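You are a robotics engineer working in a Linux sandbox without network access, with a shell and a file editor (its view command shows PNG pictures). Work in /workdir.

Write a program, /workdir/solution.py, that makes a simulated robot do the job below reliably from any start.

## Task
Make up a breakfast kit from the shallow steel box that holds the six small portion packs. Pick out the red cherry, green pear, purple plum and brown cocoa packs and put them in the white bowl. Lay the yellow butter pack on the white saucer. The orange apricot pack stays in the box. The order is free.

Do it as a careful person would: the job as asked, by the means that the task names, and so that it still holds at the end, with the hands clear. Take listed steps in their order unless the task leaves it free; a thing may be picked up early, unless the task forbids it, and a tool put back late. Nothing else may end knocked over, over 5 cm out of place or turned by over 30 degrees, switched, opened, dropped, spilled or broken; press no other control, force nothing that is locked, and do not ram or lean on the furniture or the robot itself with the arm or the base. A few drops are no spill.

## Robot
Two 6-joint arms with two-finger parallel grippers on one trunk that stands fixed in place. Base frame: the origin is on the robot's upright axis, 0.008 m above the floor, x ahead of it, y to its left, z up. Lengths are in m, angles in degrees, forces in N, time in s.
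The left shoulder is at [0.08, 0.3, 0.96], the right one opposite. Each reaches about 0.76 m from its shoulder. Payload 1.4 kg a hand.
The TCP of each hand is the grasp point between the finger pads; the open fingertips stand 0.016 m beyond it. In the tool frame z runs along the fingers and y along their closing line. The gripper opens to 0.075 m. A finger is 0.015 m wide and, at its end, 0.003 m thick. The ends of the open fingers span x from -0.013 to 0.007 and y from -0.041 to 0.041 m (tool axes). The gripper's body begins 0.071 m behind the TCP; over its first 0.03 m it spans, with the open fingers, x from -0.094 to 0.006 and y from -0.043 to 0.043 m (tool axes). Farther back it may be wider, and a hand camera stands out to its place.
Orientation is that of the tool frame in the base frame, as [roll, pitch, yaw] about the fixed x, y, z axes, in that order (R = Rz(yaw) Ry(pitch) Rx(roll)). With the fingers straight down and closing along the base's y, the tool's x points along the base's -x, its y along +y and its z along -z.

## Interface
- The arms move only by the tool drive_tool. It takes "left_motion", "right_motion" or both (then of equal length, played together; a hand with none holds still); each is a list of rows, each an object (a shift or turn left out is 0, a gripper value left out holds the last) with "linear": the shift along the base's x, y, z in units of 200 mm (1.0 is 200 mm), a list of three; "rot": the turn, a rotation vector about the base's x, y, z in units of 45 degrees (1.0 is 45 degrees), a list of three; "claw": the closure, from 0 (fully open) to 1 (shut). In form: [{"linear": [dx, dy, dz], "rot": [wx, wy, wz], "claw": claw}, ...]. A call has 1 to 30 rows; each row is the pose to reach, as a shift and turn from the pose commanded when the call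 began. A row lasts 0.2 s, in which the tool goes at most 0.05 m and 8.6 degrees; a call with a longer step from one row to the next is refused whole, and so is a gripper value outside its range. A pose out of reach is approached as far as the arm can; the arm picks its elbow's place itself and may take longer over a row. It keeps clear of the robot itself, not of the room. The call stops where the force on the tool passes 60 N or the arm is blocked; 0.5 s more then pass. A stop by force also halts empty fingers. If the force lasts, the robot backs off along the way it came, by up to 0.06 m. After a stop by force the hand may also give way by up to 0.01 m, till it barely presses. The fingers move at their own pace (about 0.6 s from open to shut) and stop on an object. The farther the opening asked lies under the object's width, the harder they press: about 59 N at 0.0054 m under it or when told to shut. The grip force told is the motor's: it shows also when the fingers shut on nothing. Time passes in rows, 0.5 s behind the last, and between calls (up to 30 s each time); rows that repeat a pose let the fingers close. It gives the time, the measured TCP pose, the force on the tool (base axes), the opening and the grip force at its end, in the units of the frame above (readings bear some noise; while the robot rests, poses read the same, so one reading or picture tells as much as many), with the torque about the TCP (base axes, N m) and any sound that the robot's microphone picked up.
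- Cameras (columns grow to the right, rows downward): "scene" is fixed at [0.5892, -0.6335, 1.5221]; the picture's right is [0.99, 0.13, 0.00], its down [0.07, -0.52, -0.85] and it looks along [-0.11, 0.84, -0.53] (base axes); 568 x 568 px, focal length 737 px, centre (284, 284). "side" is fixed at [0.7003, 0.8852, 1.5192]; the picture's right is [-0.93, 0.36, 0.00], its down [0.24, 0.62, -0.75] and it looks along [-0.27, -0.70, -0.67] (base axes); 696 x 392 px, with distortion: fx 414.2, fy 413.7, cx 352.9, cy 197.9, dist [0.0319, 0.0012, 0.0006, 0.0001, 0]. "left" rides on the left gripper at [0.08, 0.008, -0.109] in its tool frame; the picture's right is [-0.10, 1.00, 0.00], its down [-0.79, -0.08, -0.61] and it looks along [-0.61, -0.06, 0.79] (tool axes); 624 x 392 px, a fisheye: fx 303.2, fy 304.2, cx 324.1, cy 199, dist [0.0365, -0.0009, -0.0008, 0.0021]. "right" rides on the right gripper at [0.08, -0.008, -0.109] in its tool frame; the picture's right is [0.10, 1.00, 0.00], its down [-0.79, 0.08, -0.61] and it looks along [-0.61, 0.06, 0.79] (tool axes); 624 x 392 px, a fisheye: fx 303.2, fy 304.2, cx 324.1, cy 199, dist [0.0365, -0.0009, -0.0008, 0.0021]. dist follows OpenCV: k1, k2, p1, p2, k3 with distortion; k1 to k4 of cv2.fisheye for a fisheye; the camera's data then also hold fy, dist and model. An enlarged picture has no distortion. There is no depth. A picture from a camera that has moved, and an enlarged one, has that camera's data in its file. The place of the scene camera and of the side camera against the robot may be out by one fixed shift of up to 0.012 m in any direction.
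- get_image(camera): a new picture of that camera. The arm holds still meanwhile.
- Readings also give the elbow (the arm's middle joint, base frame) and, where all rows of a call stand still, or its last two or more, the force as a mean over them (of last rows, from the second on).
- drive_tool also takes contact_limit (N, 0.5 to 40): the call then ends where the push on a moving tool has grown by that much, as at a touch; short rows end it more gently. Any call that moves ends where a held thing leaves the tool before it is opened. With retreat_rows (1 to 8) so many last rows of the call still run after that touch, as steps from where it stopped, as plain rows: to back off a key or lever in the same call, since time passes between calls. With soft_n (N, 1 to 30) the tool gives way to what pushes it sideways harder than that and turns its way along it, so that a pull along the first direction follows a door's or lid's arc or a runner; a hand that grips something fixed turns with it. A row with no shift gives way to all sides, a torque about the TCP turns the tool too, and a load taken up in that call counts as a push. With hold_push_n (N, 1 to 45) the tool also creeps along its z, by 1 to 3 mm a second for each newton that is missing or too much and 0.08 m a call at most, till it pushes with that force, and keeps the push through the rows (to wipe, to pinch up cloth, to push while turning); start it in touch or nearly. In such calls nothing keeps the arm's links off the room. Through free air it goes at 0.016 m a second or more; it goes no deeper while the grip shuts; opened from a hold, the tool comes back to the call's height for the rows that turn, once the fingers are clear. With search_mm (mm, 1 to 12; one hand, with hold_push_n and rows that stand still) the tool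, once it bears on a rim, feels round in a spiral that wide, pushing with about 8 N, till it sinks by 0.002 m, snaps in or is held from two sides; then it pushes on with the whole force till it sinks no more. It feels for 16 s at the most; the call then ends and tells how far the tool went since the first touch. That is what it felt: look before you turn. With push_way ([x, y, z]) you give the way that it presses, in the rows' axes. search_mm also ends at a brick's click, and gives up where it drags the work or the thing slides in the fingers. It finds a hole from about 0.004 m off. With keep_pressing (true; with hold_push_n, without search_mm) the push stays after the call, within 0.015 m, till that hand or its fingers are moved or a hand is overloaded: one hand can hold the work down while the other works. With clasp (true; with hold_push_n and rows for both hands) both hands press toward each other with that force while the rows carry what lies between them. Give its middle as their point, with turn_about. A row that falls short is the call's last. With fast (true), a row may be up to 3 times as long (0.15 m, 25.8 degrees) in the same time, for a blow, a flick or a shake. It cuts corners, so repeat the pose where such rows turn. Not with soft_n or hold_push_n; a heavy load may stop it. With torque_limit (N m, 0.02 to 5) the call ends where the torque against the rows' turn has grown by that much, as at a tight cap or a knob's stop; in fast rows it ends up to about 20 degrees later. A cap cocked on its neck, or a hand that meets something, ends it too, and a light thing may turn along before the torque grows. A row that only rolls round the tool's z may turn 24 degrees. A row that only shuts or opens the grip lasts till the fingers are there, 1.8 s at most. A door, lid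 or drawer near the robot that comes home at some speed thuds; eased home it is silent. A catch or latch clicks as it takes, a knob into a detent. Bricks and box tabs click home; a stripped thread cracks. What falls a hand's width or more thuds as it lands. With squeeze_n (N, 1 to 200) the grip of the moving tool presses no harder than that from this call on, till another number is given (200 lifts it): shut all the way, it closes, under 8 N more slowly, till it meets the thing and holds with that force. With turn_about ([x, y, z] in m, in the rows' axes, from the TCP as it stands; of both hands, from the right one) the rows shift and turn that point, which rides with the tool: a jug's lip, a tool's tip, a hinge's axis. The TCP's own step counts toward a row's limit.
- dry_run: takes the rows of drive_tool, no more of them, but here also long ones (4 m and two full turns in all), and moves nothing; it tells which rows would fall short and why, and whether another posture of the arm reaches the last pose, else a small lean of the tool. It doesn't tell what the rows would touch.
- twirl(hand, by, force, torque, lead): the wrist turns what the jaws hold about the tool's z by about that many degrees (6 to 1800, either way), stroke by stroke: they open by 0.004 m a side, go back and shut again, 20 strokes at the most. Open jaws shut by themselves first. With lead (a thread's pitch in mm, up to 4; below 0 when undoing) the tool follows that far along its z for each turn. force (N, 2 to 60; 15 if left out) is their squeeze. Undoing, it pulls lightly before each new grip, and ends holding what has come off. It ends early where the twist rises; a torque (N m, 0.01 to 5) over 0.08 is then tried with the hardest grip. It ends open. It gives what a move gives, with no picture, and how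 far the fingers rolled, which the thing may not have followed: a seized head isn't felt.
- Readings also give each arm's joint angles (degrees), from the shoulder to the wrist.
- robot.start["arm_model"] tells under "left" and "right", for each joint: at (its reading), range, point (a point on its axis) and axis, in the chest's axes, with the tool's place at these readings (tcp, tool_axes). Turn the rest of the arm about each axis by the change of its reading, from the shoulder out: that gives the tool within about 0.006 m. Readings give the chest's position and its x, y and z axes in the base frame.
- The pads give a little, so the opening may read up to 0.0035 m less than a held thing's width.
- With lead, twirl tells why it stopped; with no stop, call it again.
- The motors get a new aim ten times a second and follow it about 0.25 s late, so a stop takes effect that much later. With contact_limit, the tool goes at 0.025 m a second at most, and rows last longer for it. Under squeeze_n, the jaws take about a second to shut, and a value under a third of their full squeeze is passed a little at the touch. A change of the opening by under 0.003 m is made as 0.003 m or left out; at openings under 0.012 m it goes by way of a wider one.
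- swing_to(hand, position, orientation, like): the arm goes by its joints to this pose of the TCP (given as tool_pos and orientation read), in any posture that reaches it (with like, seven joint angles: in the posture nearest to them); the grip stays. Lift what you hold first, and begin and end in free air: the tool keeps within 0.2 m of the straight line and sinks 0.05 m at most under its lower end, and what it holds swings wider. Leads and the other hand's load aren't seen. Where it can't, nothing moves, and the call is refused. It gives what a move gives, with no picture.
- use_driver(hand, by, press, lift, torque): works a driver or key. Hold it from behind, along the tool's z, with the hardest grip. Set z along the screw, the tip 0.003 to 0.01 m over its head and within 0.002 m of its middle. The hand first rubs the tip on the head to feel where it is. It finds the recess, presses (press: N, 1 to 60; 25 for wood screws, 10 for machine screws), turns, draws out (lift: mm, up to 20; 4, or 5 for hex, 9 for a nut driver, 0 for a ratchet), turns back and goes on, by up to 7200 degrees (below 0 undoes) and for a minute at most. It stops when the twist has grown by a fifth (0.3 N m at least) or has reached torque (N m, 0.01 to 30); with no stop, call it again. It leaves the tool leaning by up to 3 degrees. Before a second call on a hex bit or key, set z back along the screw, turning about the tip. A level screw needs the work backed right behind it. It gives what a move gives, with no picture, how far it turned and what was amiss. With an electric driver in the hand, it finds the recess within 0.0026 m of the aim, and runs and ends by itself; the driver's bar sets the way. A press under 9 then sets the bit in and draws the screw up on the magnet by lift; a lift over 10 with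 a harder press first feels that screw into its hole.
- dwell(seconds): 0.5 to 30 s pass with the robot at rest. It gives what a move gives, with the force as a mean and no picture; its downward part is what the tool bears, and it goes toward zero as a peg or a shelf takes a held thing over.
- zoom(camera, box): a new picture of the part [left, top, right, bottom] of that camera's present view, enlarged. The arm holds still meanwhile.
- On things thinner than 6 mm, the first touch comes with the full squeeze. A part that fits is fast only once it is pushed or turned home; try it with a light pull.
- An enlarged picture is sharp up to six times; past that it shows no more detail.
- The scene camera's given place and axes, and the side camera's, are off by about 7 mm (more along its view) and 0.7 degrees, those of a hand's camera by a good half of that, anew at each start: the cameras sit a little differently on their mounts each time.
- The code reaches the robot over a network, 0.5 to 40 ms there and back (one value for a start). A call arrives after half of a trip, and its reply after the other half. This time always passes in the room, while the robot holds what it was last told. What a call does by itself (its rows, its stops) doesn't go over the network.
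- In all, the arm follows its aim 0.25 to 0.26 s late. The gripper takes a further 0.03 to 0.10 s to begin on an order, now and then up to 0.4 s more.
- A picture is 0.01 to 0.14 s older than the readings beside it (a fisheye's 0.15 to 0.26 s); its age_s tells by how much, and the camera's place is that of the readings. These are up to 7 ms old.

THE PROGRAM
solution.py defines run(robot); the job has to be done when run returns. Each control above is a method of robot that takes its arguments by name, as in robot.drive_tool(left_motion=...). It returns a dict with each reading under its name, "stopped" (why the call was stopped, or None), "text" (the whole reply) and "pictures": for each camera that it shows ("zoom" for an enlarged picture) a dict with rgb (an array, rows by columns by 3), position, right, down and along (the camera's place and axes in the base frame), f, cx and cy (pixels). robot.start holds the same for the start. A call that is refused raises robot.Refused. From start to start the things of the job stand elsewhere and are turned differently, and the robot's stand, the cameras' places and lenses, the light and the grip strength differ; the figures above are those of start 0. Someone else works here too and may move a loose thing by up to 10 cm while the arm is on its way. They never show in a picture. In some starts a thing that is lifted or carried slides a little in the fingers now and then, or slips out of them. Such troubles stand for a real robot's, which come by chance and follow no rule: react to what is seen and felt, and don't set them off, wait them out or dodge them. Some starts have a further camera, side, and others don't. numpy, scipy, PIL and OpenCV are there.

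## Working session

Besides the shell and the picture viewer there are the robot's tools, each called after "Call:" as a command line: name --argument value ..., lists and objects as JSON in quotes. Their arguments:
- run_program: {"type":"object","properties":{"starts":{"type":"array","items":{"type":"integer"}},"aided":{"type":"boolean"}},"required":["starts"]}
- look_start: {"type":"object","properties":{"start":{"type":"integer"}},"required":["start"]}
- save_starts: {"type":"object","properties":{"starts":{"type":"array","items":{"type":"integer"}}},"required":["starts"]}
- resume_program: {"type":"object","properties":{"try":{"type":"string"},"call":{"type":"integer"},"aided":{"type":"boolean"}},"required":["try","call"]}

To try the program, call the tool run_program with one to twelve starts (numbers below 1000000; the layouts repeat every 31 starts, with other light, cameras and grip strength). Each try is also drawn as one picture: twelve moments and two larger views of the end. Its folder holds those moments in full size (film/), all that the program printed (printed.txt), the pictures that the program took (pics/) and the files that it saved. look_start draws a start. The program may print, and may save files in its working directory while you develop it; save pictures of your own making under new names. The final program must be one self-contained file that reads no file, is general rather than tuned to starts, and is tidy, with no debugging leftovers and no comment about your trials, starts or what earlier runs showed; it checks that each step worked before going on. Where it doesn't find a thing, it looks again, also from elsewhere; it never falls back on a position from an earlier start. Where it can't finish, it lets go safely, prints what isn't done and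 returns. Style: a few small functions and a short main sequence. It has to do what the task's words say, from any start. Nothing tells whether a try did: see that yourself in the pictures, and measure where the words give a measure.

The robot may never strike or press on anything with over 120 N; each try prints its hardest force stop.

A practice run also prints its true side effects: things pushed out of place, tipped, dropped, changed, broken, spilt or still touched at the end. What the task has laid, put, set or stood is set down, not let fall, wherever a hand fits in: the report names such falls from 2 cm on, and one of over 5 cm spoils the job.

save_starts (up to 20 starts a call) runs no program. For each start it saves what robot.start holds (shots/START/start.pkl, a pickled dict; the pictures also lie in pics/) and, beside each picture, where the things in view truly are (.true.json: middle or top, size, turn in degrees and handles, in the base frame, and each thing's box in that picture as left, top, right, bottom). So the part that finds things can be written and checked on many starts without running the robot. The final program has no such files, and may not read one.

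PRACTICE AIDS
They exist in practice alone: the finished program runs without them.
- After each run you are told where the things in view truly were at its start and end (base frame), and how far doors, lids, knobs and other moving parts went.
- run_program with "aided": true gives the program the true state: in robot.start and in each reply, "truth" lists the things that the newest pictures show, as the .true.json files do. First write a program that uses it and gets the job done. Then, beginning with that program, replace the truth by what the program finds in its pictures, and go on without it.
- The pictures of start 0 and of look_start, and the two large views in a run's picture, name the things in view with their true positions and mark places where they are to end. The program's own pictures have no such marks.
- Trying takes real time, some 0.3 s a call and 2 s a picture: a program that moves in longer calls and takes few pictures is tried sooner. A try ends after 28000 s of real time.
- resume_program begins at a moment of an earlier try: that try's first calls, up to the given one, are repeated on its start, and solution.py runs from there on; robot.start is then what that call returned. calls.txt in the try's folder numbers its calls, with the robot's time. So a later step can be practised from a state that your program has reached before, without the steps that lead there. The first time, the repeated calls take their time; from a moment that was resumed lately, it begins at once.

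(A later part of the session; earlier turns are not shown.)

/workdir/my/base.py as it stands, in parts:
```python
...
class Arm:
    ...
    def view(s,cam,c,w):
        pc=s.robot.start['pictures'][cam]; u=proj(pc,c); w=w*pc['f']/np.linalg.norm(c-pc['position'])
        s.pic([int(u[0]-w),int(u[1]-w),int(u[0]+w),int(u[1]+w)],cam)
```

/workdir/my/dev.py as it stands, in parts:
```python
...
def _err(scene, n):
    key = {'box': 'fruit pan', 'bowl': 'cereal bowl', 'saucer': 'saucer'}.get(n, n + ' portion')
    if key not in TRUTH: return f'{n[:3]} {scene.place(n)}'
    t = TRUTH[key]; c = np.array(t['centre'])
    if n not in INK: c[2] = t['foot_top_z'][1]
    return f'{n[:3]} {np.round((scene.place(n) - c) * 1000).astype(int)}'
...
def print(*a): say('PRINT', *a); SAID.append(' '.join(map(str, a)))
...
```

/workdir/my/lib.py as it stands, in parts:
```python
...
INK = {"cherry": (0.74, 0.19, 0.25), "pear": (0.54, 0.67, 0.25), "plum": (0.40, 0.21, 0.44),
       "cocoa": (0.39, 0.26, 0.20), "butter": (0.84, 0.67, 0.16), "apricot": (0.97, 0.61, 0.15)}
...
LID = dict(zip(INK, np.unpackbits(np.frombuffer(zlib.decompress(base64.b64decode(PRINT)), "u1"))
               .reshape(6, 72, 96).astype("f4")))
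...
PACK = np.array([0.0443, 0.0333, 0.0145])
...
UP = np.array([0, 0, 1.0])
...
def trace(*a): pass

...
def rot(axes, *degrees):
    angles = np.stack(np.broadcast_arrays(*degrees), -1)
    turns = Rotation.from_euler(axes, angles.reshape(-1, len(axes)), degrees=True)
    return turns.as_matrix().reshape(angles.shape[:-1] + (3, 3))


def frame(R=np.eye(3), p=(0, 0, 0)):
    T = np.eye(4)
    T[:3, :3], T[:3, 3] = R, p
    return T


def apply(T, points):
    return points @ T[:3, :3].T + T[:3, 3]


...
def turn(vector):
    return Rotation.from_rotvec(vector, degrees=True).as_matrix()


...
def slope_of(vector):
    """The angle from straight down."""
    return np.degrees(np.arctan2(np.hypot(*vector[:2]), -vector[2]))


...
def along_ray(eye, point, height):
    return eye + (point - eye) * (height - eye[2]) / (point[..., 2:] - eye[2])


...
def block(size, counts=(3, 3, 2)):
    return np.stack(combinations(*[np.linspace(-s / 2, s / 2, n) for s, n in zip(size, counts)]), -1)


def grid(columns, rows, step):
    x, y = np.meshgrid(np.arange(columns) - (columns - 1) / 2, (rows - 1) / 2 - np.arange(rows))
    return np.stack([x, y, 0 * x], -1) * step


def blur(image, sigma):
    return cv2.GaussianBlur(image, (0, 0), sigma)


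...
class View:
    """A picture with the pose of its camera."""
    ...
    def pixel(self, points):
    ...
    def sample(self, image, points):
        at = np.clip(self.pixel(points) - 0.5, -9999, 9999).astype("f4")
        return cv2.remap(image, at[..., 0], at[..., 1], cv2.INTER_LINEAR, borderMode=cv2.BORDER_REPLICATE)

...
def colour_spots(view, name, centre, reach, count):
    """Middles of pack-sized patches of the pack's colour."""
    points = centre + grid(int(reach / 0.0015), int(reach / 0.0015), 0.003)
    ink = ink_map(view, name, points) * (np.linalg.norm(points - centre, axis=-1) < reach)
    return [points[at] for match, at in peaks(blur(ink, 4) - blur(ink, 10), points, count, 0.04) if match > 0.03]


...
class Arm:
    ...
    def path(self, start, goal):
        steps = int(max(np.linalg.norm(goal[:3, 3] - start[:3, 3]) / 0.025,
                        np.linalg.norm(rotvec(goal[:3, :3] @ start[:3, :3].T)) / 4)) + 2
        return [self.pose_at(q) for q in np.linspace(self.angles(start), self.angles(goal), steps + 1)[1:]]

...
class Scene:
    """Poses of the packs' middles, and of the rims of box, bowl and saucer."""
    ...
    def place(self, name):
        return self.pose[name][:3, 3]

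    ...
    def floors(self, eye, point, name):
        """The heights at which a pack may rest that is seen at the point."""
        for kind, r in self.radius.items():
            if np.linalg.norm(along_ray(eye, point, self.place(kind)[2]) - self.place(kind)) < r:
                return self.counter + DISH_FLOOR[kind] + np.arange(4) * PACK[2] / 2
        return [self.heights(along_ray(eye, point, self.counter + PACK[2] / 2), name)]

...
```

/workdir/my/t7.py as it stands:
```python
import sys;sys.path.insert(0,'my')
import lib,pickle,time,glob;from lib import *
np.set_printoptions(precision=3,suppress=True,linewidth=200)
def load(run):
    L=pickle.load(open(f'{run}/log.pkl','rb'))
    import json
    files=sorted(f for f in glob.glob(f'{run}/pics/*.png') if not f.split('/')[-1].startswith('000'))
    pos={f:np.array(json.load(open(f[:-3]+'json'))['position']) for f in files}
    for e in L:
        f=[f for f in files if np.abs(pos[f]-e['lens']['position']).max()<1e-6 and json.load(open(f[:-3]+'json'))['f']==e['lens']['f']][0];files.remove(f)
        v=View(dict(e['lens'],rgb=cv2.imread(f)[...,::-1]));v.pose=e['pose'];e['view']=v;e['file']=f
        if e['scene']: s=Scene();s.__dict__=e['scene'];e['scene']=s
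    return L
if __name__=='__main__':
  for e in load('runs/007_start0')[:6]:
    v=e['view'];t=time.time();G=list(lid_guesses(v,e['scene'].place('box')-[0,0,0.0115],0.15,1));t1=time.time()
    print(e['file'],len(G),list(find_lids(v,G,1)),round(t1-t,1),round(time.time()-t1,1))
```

View /workdir/my/a.png

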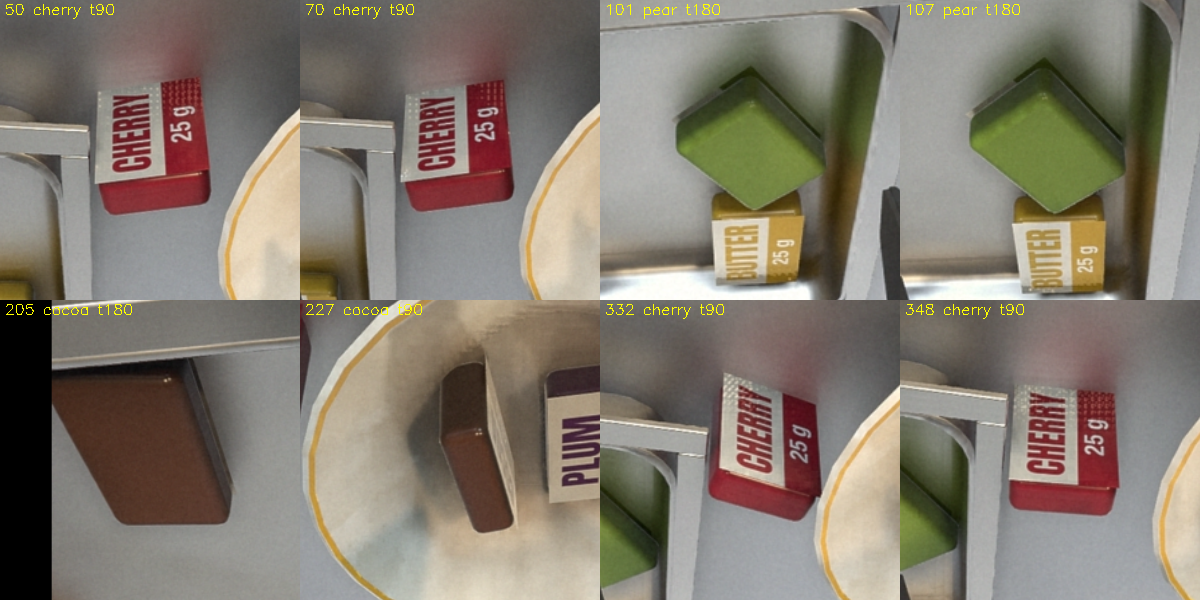

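```bash
cd /workdir && python3 - <<'E'
import re,glob
for f in sorted(glob.glob('runs/0*/trace.txt')):
    L=[re.sub(' +',' ',l.strip()) for l in open(f)]
    T={int(l.split()[0]):float(l.split()[1]) for l in open(f.replace('trace','calls'))}
    for i,l in enumerate(L):
        if l.startswith('#') and 'left the tool' in l:
            nm=[x for x in L[i:] if x.startswith('PRINT')][0].split()[1][:-1]
            D=[x for x in L[:i] if x.startswith('#') and ' to ' in x]; g=lambda x:float(re.search(r'gap (\S+)',x)[1])
            k=max(j for j in range(1,len(D)) if g(D[j])<g(D[j-1])-0.003)
            p=lambda x:[round(float(v)*1000) for v in re.search(r'to \[(.*?)\]',x)[1].split()]; e=[float(v) for v in re.search(r'err \[(.*?)\]',l)[1].split()]
            t=[x for x in L[i-3:i+25] if x.startswith('TRUE '+nm)]
            print(f.split('/')[1],nm,'call',len(D)-k,re.search(r'row \d+',l)[0],'moved',[round(a+c-b) for a,b,c in zip(p(l),p(D[k]),e)],'->',re.search(r'\[.*?\] \S+ \S+',t[-1])[0] if t else '')
E
python3 my/ev.py 015_start49 | grep -v "^[0-9]* G.*room7$" | cut -c1-110 | uniq -f1 | head -40
```

```text
009_start1 pear call 1 row 6 moved [-2, -2, 83] -> [0.581, 0.158, 0.867] -172 0
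010_start1 cherry call 1 row 6 moved [0, -1, 84] -> [0.575, 0.24, 0.867] 176 0
010_start1 plum call 2 row 14 moved [63, 290, 93] -> [0.604, 0.36, 0.863] 158 180
011_start1 butter call 1 row 3 moved [2, 1, 24] -> 
014_start41 cherry call 1 row 4 moved [3, 2, 24] -> [0.538, 0.333, 0.864] -175 0
014_start41 butter call 2 row 5 moved [-3, -5, 52] -> [0.597, 0.342, 0.864] -173 0
015_start51 cherry call 2 row 7 moved [-28, -6, 92] -> [0.608, 0.292, 0.887] 19 179
015_start51 plum call 2 row 6 moved [1, -3, 76] -> [0.578, 0.066, 0.881] 165 0
015_start52 plum call 2 row 3 moved [-5, -3, 44] -> [0.665, 0.344, 0.878] 174 178
   T side plate 627 -265 625 y-79 t0
   T cherry 592 368 864 y-132 t180
24 cherry: INJ
   T cherry 659 446 878 y-171 t180
49 seen cherry
   T side plate 631 -463 625 y-84 t0
   T side plate 627 -265 625 y-79 t0 | pear 730 372 864 y-9 t0
66 pear: INJ
   T side plate 631 -463 625 y-84 t0
84 pear: it isn't to be seen
   T side plate 631 -463 625 y-84 t0
102 pear: it isn't to be seen
   T side plate 631 -463 625 y-84 t0
120 pear: it isn't to be seen
   T side plate 631 -463 625 y-84 t0
   T side plate 627 -265 625 y-79 t0 | plum 669 342 874 y174 t90
137 plum: INJ
141 G plum e[-27 4 17] box[-3 0 4] BODY 3.3 hit2.06 side1 sw0 lean0 tilt30 back0.24 bias2 room3
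145 plum: the fingers can't get at it
   T side plate 631 -463 625 y-84 t0
   T side plate 627 -265 625 y-79 t0 | cocoa 734 326 880 y75 t89 | plum 666 341 874 y176 t90
178 cocoa: INJ
188 cocoa: the fingers can't get at it
192 G cocoa e[10 6 1] box[ 3 -5 6] BODY 4.19 hit0 side1 sw20 lean0 tilt50 back0 bias0 room3
197 G cocoa e[14 8 0] box[13 -3 5] BODY 4.94 hit0 side1 sw20 lean0 tilt50 back0.12 bias-2 room3
   T cocoa 648 415 893 y-179 t90 | plum 663 341 874 y174 t90 | butter 643 286 868 y-177 t0 | box 612 195 872 y
213 seen cocoa
   T side plate 627 -265 625 y-79 t0
   T butter 645 149 876 y135 t16 | side plate 631 -463 625 y-84 t0
230 butter: INJ
   T side plate 631 -463 625 y-84 t0
   T side plate 631 -463 625 y-84 t0 | butter 594 -55 874 y144 t0 | saucer 595 -53 867 y165 t0
252 seen butter
   T side plate 631 -463 625 y-84 t0
272 pear: it isn't to be seen
   T side plate 631 -463 625 y-84 t0
290 pear: it isn't to be seen
   T side plate 631 -463 625 y-84 t0
308 pear: it isn't to be seen
   T side plate 631 -463 625 y-84 t0
```

```bash
cd /workdir && cat > my/ds.py <<'E'
import sys; sys.path.insert(0,'/workdir/my')
from t7 import *
D=[]
for run in sys.argv[1:]:
    L=load('runs/'+run); first={}; cnt={}
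    for i,e in enumerate(L[:-1]):
        v=e['view']
        for name in INK:
            t=e['truth'].get(name+' portion')
            if not t: continue
            first.setdefault(name,t); c=np.array(t['centre'])
            if v.lens.get('model')=='fisheye' or t['tilt']<8: continue
            px=v.pixel(c); h,w=v.rgb.shape[:2]
            if not(50<px[0]<w-50 and 50<px[1]<h-50) or slope_of(c-v.eye)>68 or np.linalg.norm(c-v.eye)>0.36: continue
            key=(name,*np.round(c/0.01),t['tilt']//20); seen=cnt.setdefault(key,[])
            if len(seen)>=3 or any(np.linalg.norm(s-v.eye)<0.04 for s in seen): continue
            seen.append(v.eye); sc=L[i+1]['scene']; b=e['truth'].get('fruit pan')
            off=sc.place('box')-[*b['centre'][:2],b['foot_top_z'][1]]
            D.append(dict(id=f"{run[-2:]}#{e['n']}",name=name,t=t,lens=dict(v.lens,rgb=v.rgb.astype('u1')),pose=v.pose,scene=sc.__dict__,off=off))
print(len(D),D[0]['lens']['rgb'].shape); pickle.dump(D,open('/tmp/ds.pkl','wb'))
E
python3 my/ds.py 015_start48 015_start49 015_start51 015_start52; grep "TRUE butter" runs/015_start52/trace.txt | tail -2;  grep "TRUE butter" runs/015_start51/trace.txt | tail -1
cat > my/body.py <<'E'
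def ink_map(view, name):
    """How much each pixel has the pack's colour, from 0 to 1."""
    colour = (blur(view.rgb, 0.8) + 4) / (np.median(view.rgb, (0, 1)) + 4)
    tint = colour / colour.sum(-1, keepdims=True) - 1 / 3
    inks = {n: np.divide(ink, sum(ink)) - 1 / 3 for n, ink in INK.items()}
    strength = {n: tint @ ink / np.linalg.norm(ink) for n, ink in inks.items()}
    off_hue = np.arccos((strength[name] / (np.linalg.norm(tint, axis=-1) + 1e-6)).clip(-1, 1))
    share = (3 * strength[name] / np.linalg.norm(inks[name]) - 1).clip(0, 1) * np.exp(-(off_hue / 0.4) ** 4)
    return (share * (strength[name] >= np.max(list(strength.values()), 0))).astype("f4")


def body_match(view, image, ink, R, p, size, width):
    """How well blocks in these poses have the pack's colour within, and sharp edges all round."""
    ray = (p - view.eye) / np.linalg.norm(p - view.eye, axis=1, keepdims=True)
    facing = -(ray[:, None] @ R)[:, 0]
    half = np.swapaxes(R, 1, 2) * (np.sign(facing) * size / 2)[..., None]
    faces = np.concatenate([np.roll(block([1.5, 1.5, 0], (4, 4, 1)) + UP, i + 1, 1) for i in range(3)])
    colour = view.sample(ink, p[:, None] + faces @ half).reshape(-1, 3, 16).mean(2)
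    colour = np.average((colour * [1, 1, LIDGAIN]).clip(0, 1), 1, np.abs(facing) / size)
    edges = np.concatenate([np.roll([(t, *side) for side in [(1, 1), (1, -1), (-1, 1)]
                                     for t in np.linspace(-0.75, 0.75, 5)], i, 1) for i in range(3)])
    out = np.repeat(np.cross(ray[:, None], half), 15, 1)
    length, at = np.linalg.norm(out, axis=2), edges @ half
    out *= (width / length * np.sign((out * at).sum(2)))[..., None]
    at += p[:, None]
    step = np.linalg.norm(view.sample(image, at + out) - view.sample(image, at - out), axis=2)
    inner = edges.min(1) > -1
    spill = np.average(view.sample(ink, at + out * (1 + 0.002 / width)), 1, length * ~inner)
    return np.average(np.tanh(step / TAU), 1, length ** 0.5 * np.where(inner, WIN, 1)) + WC * colour - WS * spill


def fit_body(view, name, spot, floors, size):
    """Poses of the pack, on any face or leaning, with how well they match; the best come first."""
    rng, ink = np.random.default_rng(0), ink_map(view, name)
    R = rot("Z", rng.uniform(0, 180, 6000)) @ rot("XY", [0, 90, 0] * 2000, [0, 0, 90] * 2000)
    R = turn(rng.normal(0, 20, (6000, 3)) * rng.integers(0, 2, (6000, 1))) @ R
    height = rng.choice(floors, 6000) + np.abs(R[:, 2]) @ size / 2
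    p = along_ray(view.eye, spot + rng.normal(0, 0.007, (6000, 3)), height[:, None])
    R, p, pixels = R[:, None], p[:, None], view.lens["f"] / np.linalg.norm(spot - view.eye)
    for width, keep in zip(np.geomspace(0.003, 0.0006, 12), np.geomspace(150, 6, 12).astype(int)):
        image = np.log(blur(view.rgb, 0.5 * width * pixels) + 10)
        match = body_match(view, image, ink, R.reshape(-1, 3, 3), p.reshape(-1, 3), size - SHRINK, width).reshape(p.shape[:2])
        foot = p[..., 2] - np.abs(R[..., 2, :]) @ size / 2
        lean = np.arccos(np.abs(R[..., 2, :]).max(-1).clip(0, 1))
        match -= WF * np.abs(foot - foot.clip(min(floors), max(floors))) + WL * lean.clip(0, 0.3)
        order = np.argsort(-match.max(1))[:keep]
        best = order, match.argmax(1)[order]
        fits = [(m, frame(*pose)) for m, *pose in zip(match[best], R[best], p[best])]
        nudge = rng.normal(0, width, (2, 2400 // keep, 3)) * np.linspace(0, 1.2, 2400 // keep)[:, None]
        R, p = turn(3500 * nudge[0]) @ R[best][:, None], p[best][:, None] + nudge[1]
    return fits
LIDGAIN, TAU, WIN, WC, WS, WF, WL, SHRINK = 1.3, 0.4, 0.4, 0.7, 0.4, 10, 0.2, 0.001
E
cat > my/t32.py <<'E'
import sys,pickle,time; sys.path.insert(0,'/workdir/my')
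import lib; from lib import *
import os; cv2.setNumThreads(1)
from multiprocessing import Pool
exec(open('/workdir/my/body.py').read())
for a in sys.argv[1:]:
    if '=' in a: exec(a)
D=pickle.load(open('/tmp/ds.pkl','rb'))
def one(i):
    d=D[i]; v=View(d['lens']); v.pose=d['pose']; sc=Scene(); sc.__dict__=d['scene']; t=d['t']; c=np.array(t['centre'])+d['off']
    S=colour_spots(v,d['name'],np.r_[c[:2],sc.counter+0.012],0.11,2)
    if not S: return None
    s=min(S,key=lambda s:np.linalg.norm(s-c)); F=fit_body(v,d['name'],s,sc.floors(v.eye,s,d['name']),PACK*[sc.scale,sc.scale,1])
    return F
if __name__=='__main__':
    t0=time.time(); Rz=Pool(2).map(one,range(len(D))); pickle.dump(Rz,open('/tmp/fits.pkl','wb')); print('%.1f s each'%((time.time()-t0)*2/len(D)))
E
cat > my/t33.py <<'E'
import sys,pickle; sys.path.insert(0,'/workdir/my')
from lib import *
D=pickle.load(open('/tmp/ds.pkl','rb')); F=pickle.load(open('/tmp/fits.pkl','rb')); tiles=[]; bad=[]; good=[]
for i,(d,f) in enumerate(zip(D,F)):
    v=View(d['lens']); v.pose=d['pose']; t=d['t']; c=np.array(t['centre'])+d['off']; size=np.array(t['size'])
    ok=False
    if f:
        m,T=f[0]; e=(T[:3,3]-c)*1000; tl=np.degrees(np.arccos(abs(T[2,2]).clip(0,1))); dt=abs(tl-min(t['tilt'],180-t['tilt'])); dh=(np.abs(T[2,:3])@size-np.diff(t['foot_top_z'])[0])*1000
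        ok=np.linalg.norm(e)<11 and dt<12 and abs(dh)<7
        if ok: good.append((np.linalg.norm(e),m))
    if not ok: bad.append((i,round(m,2) if f else None))
    if (len(sys.argv)>1 and str(i) in sys.argv[1:]) or (len(sys.argv)==1 and not ok):
        px=v.pixel(c); k=80/(v.lens['f']*0.045/np.linalg.norm(v.eye-c)); im=cv2.warpAffine(v.rgb,np.array([[k,0,80-px[0]*k],[0,k,80-px[1]*k]]),(160,160)).astype('u1')
        if f:
            P=block(size,(2,2,2)); q=((v.pixel(apply(T,P))-px)*k+80).round().astype(int); far=np.linalg.norm(apply(T,P)-v.eye,axis=1).argmax()
            for a in range(8):
                for b in range(a):
                    if (P[a]!=P[b]).sum()==1 and far not in(a,b): cv2.line(im,tuple(q[a]),tuple(q[b]),(0,255,255),1)
        im=cv2.rotate(im,cv2.ROTATE_180); cv2.putText(im,f"{i} {d['name'][:3]} t{t['tilt']} "+('%.2f'%m if f else ''),(2,11),0,0.4,(255,255,0),1)
        if f: cv2.putText(im,'%d %d %d t%d'%(*e,tl),(2,155),0,0.4,(255,255,0),1)
        tiles.append(im)
print(len(good),'of',len(D),'err',np.percentile(good,[5,50,90],axis=0).round(2).T.tolist(),'bad',[(i,m and float(m)) for i,m in bad])
tiles=tiles[:32]
while len(tiles)%8: tiles.append(0*tiles[0])
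cv2.imwrite('/workdir/my/a.png',np.vstack([np.hstack(tiles[i:i+8]) for i in range(0,len(tiles),8)])[...,::-1])
E
export OMP_NUM_THREADS=1 OPENBLAS_NUM_THREADS=1; python3 my/t32.py && python3 my/t33.py
```

```text
92 (624, 624, 3)
        TRUE butter portion [0.555, -0.033, 0.892] 149 177 was [0.546, -0.028, 0.895]
        TRUE butter portion [0.555, -0.035, 0.877] 150 175 was [0.555, -0.033, 0.892]
0.4 s each
21 of 92 err [[2.62, 6.94, 10.31], [1.15, 1.39, 1.53]] bad [(1, 0.99), (2, 1.14), (3, 0.99), (4, 1.23), (8, 1.32), (10, 1.17), (11, 1.35), (12, 1.25), (13, 1.34), (14, 1.09), (15, 1.36), (17, 0.96), (19, 1.1), (20, 1.16), (21, 1.12), (23, 1.34), (24, 1.2), (25, 1.29), (26, 1.26), (27, 1.55), (28, 0.8), (29, 1.34), (30, 1.4), (35, 1.01), (36, 1.17), (37, 1.32), (38, 1.44), (40, 1.31), (41, 1.26), (42, 1.3), (44, 1.06), (48, 0.93), (49, 1.34), (50, 0.77), (52, 1.4), (53, 1.52), (54, 1.35), (55, 1.28), (56, 0.7), (57, 0.75), (58, 1.56), (59, 1.41), (60, 0.98), (61, 0.8), (62, 1.43), (63, 0.78), (64, 1.17), (66, 1.11), (67, 1.06), (68, 1.4), (69, 0.8), (70, 1.38), (71, 0.95), (72, 0.98), (73, 0.61), (74, 1.02), (75, 1.2), (76, 0.98), (77, 1.16), (78, 1.01), (80, 1.29), (81, 1.05), (82, 1.16), (83, 1.4), (84, 0.98), (85, None), (87, 1.25), (88, 1.09), (89, 1.44), (90, 0.92), (91, 0.93)]
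```

View /workdir/my/a.png

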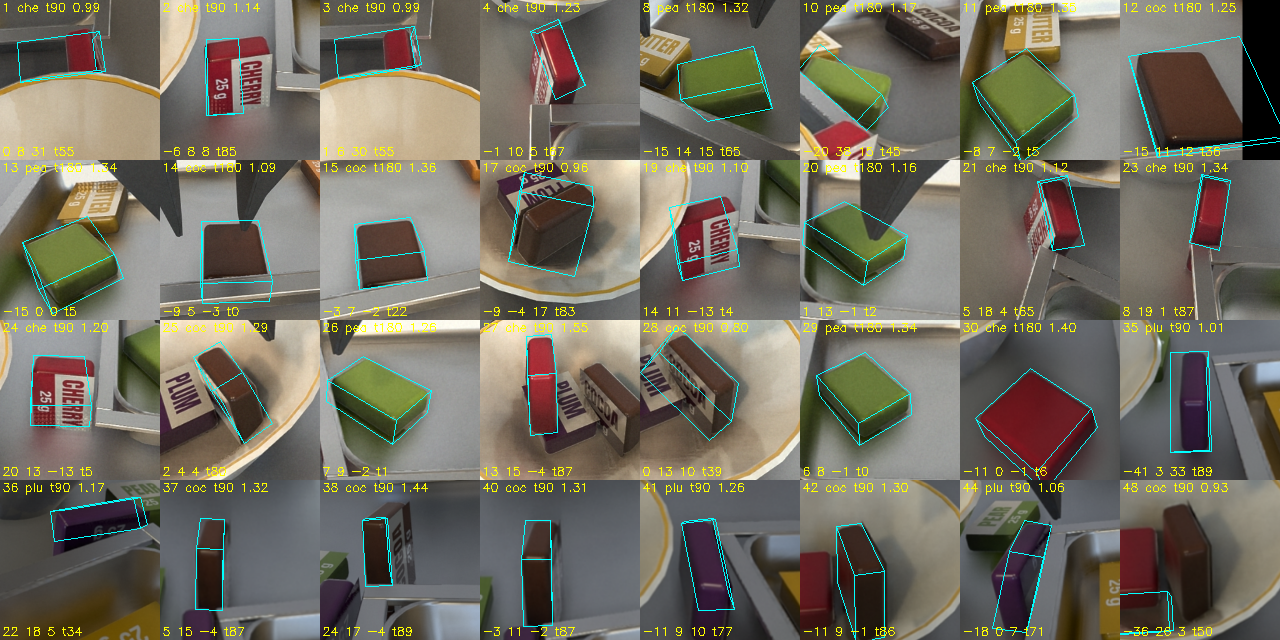

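```bash
cd /workdir && python3 - <<'E'
s=open('my/body.py').read()
s=s[:s.index('def body_match')]+'''def face_match(view, ink, pale, name, p, half):
    """How well the three faces in view, given by their half axes, show the pack's colour or its print."""
    faces = np.concatenate([np.roll(block([1.5, 1.5, 0], (4, 4, 1)) + UP, i + 1, 1) for i in range(3)])
    match = view.sample(ink, p[:, None] + faces @ half).reshape(-1, 3, 16).mean(2)
    lid = half * np.c_[np.sign(np.linalg.det(half)), np.ones((len(p), 2))][..., None]
    seen = view.sample(pale, p[:, None] + (grid(12, 9, 2 / np.array([12, 9, 1])).reshape(-1, 3) + UP) @ lid)
    bits = cv2.resize(blur(LID[name], 2), (12, 9), interpolation=cv2.INTER_AREA).ravel()
    bits = (np.c_[bits, bits[::-1]] - bits.mean()) / bits.std() / len(bits)
    match[:, 2] = np.maximum(match[:, 2], LIDGAIN * ((seen @ bits).max(1) / (seen.std(1) + 3)) ** POW)
    area = np.abs(np.cross(np.roll(half, 1, 1), np.roll(half, 2, 1)) @ (p - view.eye)[..., None])[..., 0]
    return np.average(match, 1, area)


def edge_match(view, ink, image, p, half, width):
    """How sharply the nine edges in view show, less the pack's colour that lies outside them."""
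    edges = np.concatenate([np.roll([(t, *side) for side in [(1, 1), (1, -1), (-1, 1)]
                                     for t in np.linspace(-0.75, 0.75, 5)], i, 1) for i in range(3)])
    out = np.repeat(np.cross((p - view.eye)[:, None], half), 15, 1)
    length, at, outer = np.linalg.norm(out, axis=2), edges @ half, edges.min(1) == -1
    out *= (width / length * np.sign((out * at).sum(2)))[..., None]
    at += p[:, None]
    step = np.linalg.norm(view.sample(image, at + out) - view.sample(image, at - out), axis=2)
    spill = np.average(view.sample(ink, at + out * (1 + 0.002 / width)), 1, length * outer)
    return np.average(np.tanh(step / TAU), 1, length ** 0.5 * np.where(outer, 1, WIN)) - WS * spill


def body_guesses(view, spot, floors, size):
    rng = np.random.default_rng(SEED)
    R = rot("Z", rng.uniform(0, 180, N)) @ rot("XY", [0, 90, 0] * (N // 3), [0, 0, 90] * (N // 3))
    R = turn(rng.normal(0, 20, (N, 3)) * rng.integers(0, 2, (N, 1))) @ R
    height = rng.choice(floors, N) + np.abs(R[:, 2]) @ size / 2
    return R, along_ray(view.eye, spot + rng.normal(0, 0.007, (N, 3)), height[:, None])


def fit_body(view, name, spot, floors, size):
    R, p = body_guesses(view, spot, floors, size)
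    rng, pixels = np.random.default_rng(SEED), view.lens["f"] / np.linalg.norm(p[0] - view.eye)
    ink, pale = ink_map(view, name), blur(view.pale, 0.001 * pixels)
    for width, keep, brood in zip(np.geomspace(0.003, 0.0006, IT), np.geomspace(K, 6, IT).astype(int), [1] + [BR] * 99):
        image = np.log(blur(view.rgb, 0.5 * width * pixels) + 10)
        axes = np.swapaxes(R, 1, 2)
        half = axes * np.sign(axes @ (view.eye - p)[..., None]) * (size[:, None] - SHRINK) / 2
        foot, lean = p[:, 2] - np.abs(R[:, 2]) @ size / 2, np.arccos(np.abs(R[:, 2]).max(1).clip(0, 1))
        match = (edge_match(view, ink, image, p, half, width) + WC * face_match(view, ink, pale, name, p, half)
                 - WF * np.abs(foot - foot.clip(min(floors), max(floors))) - WL * lean.clip(0, 0.3))
        best = match.reshape(-1, brood).argmax(1) + np.arange(0, len(p), brood)
        best = best[np.argsort(-match[best])[:keep]]
        fits = [(match[i], frame(R[i], p[i])) for i in best[:3]]
        nudge = rng.normal(0, width, (2, BR, 3)) * np.linspace(0, 1.2, BR)[:, None]
        R, p = (turn(3500 * nudge[0]) @ R[best, None]).reshape(-1, 3, 3), (p[best, None] + nudge[1]).reshape(-1, 3)
    return fits
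LIDGAIN, POW, TAU, WIN, WC, WS, WF, WL, SHRINK, N, IT, K, BR, SEED = 1.8, 3, 0.4, 0.4, 0.7, 0.4, 10, 0.2, 0.001, 18000, 16, 300, 30, 0
'''
open('my/body.py','w').write(s)
s=open('my/t33.py').read()
s=s.replace("ok=np.linalg.norm(e)<11 and","ok=np.linalg.norm(e)<21 and")
s=s.replace("'bad',[(i,m and float(m)) for i,m in bad])","'bad>1.25',[(i,float(m)) for i,m in bad if m and m>1.25],'good>1.25',sum(m>1.25 for _,m in good))")
open('my/t33.py','w').write(s)
E
export OMP_NUM_THREADS=1 OPENBLAS_NUM_THREADS=1; python3 my/t32.py && python3 my/t33.py
```

```text
1.1 s each
35 of 92 err [[2.61, 9.51, 15.66], [1.11, 1.39, 1.58]] bad>1.25 [(15, 1.27), (18, 1.42), (23, 1.34), (25, 1.29), (27, 1.54), (38, 1.45), (47, 1.51), (49, 1.34), (52, 1.38), (53, 1.52), (54, 1.3), (59, 1.4), (62, 1.36), (68, 1.38), (80, 1.27), (83, 1.32), (89, 1.45)] good>1.25 29
```

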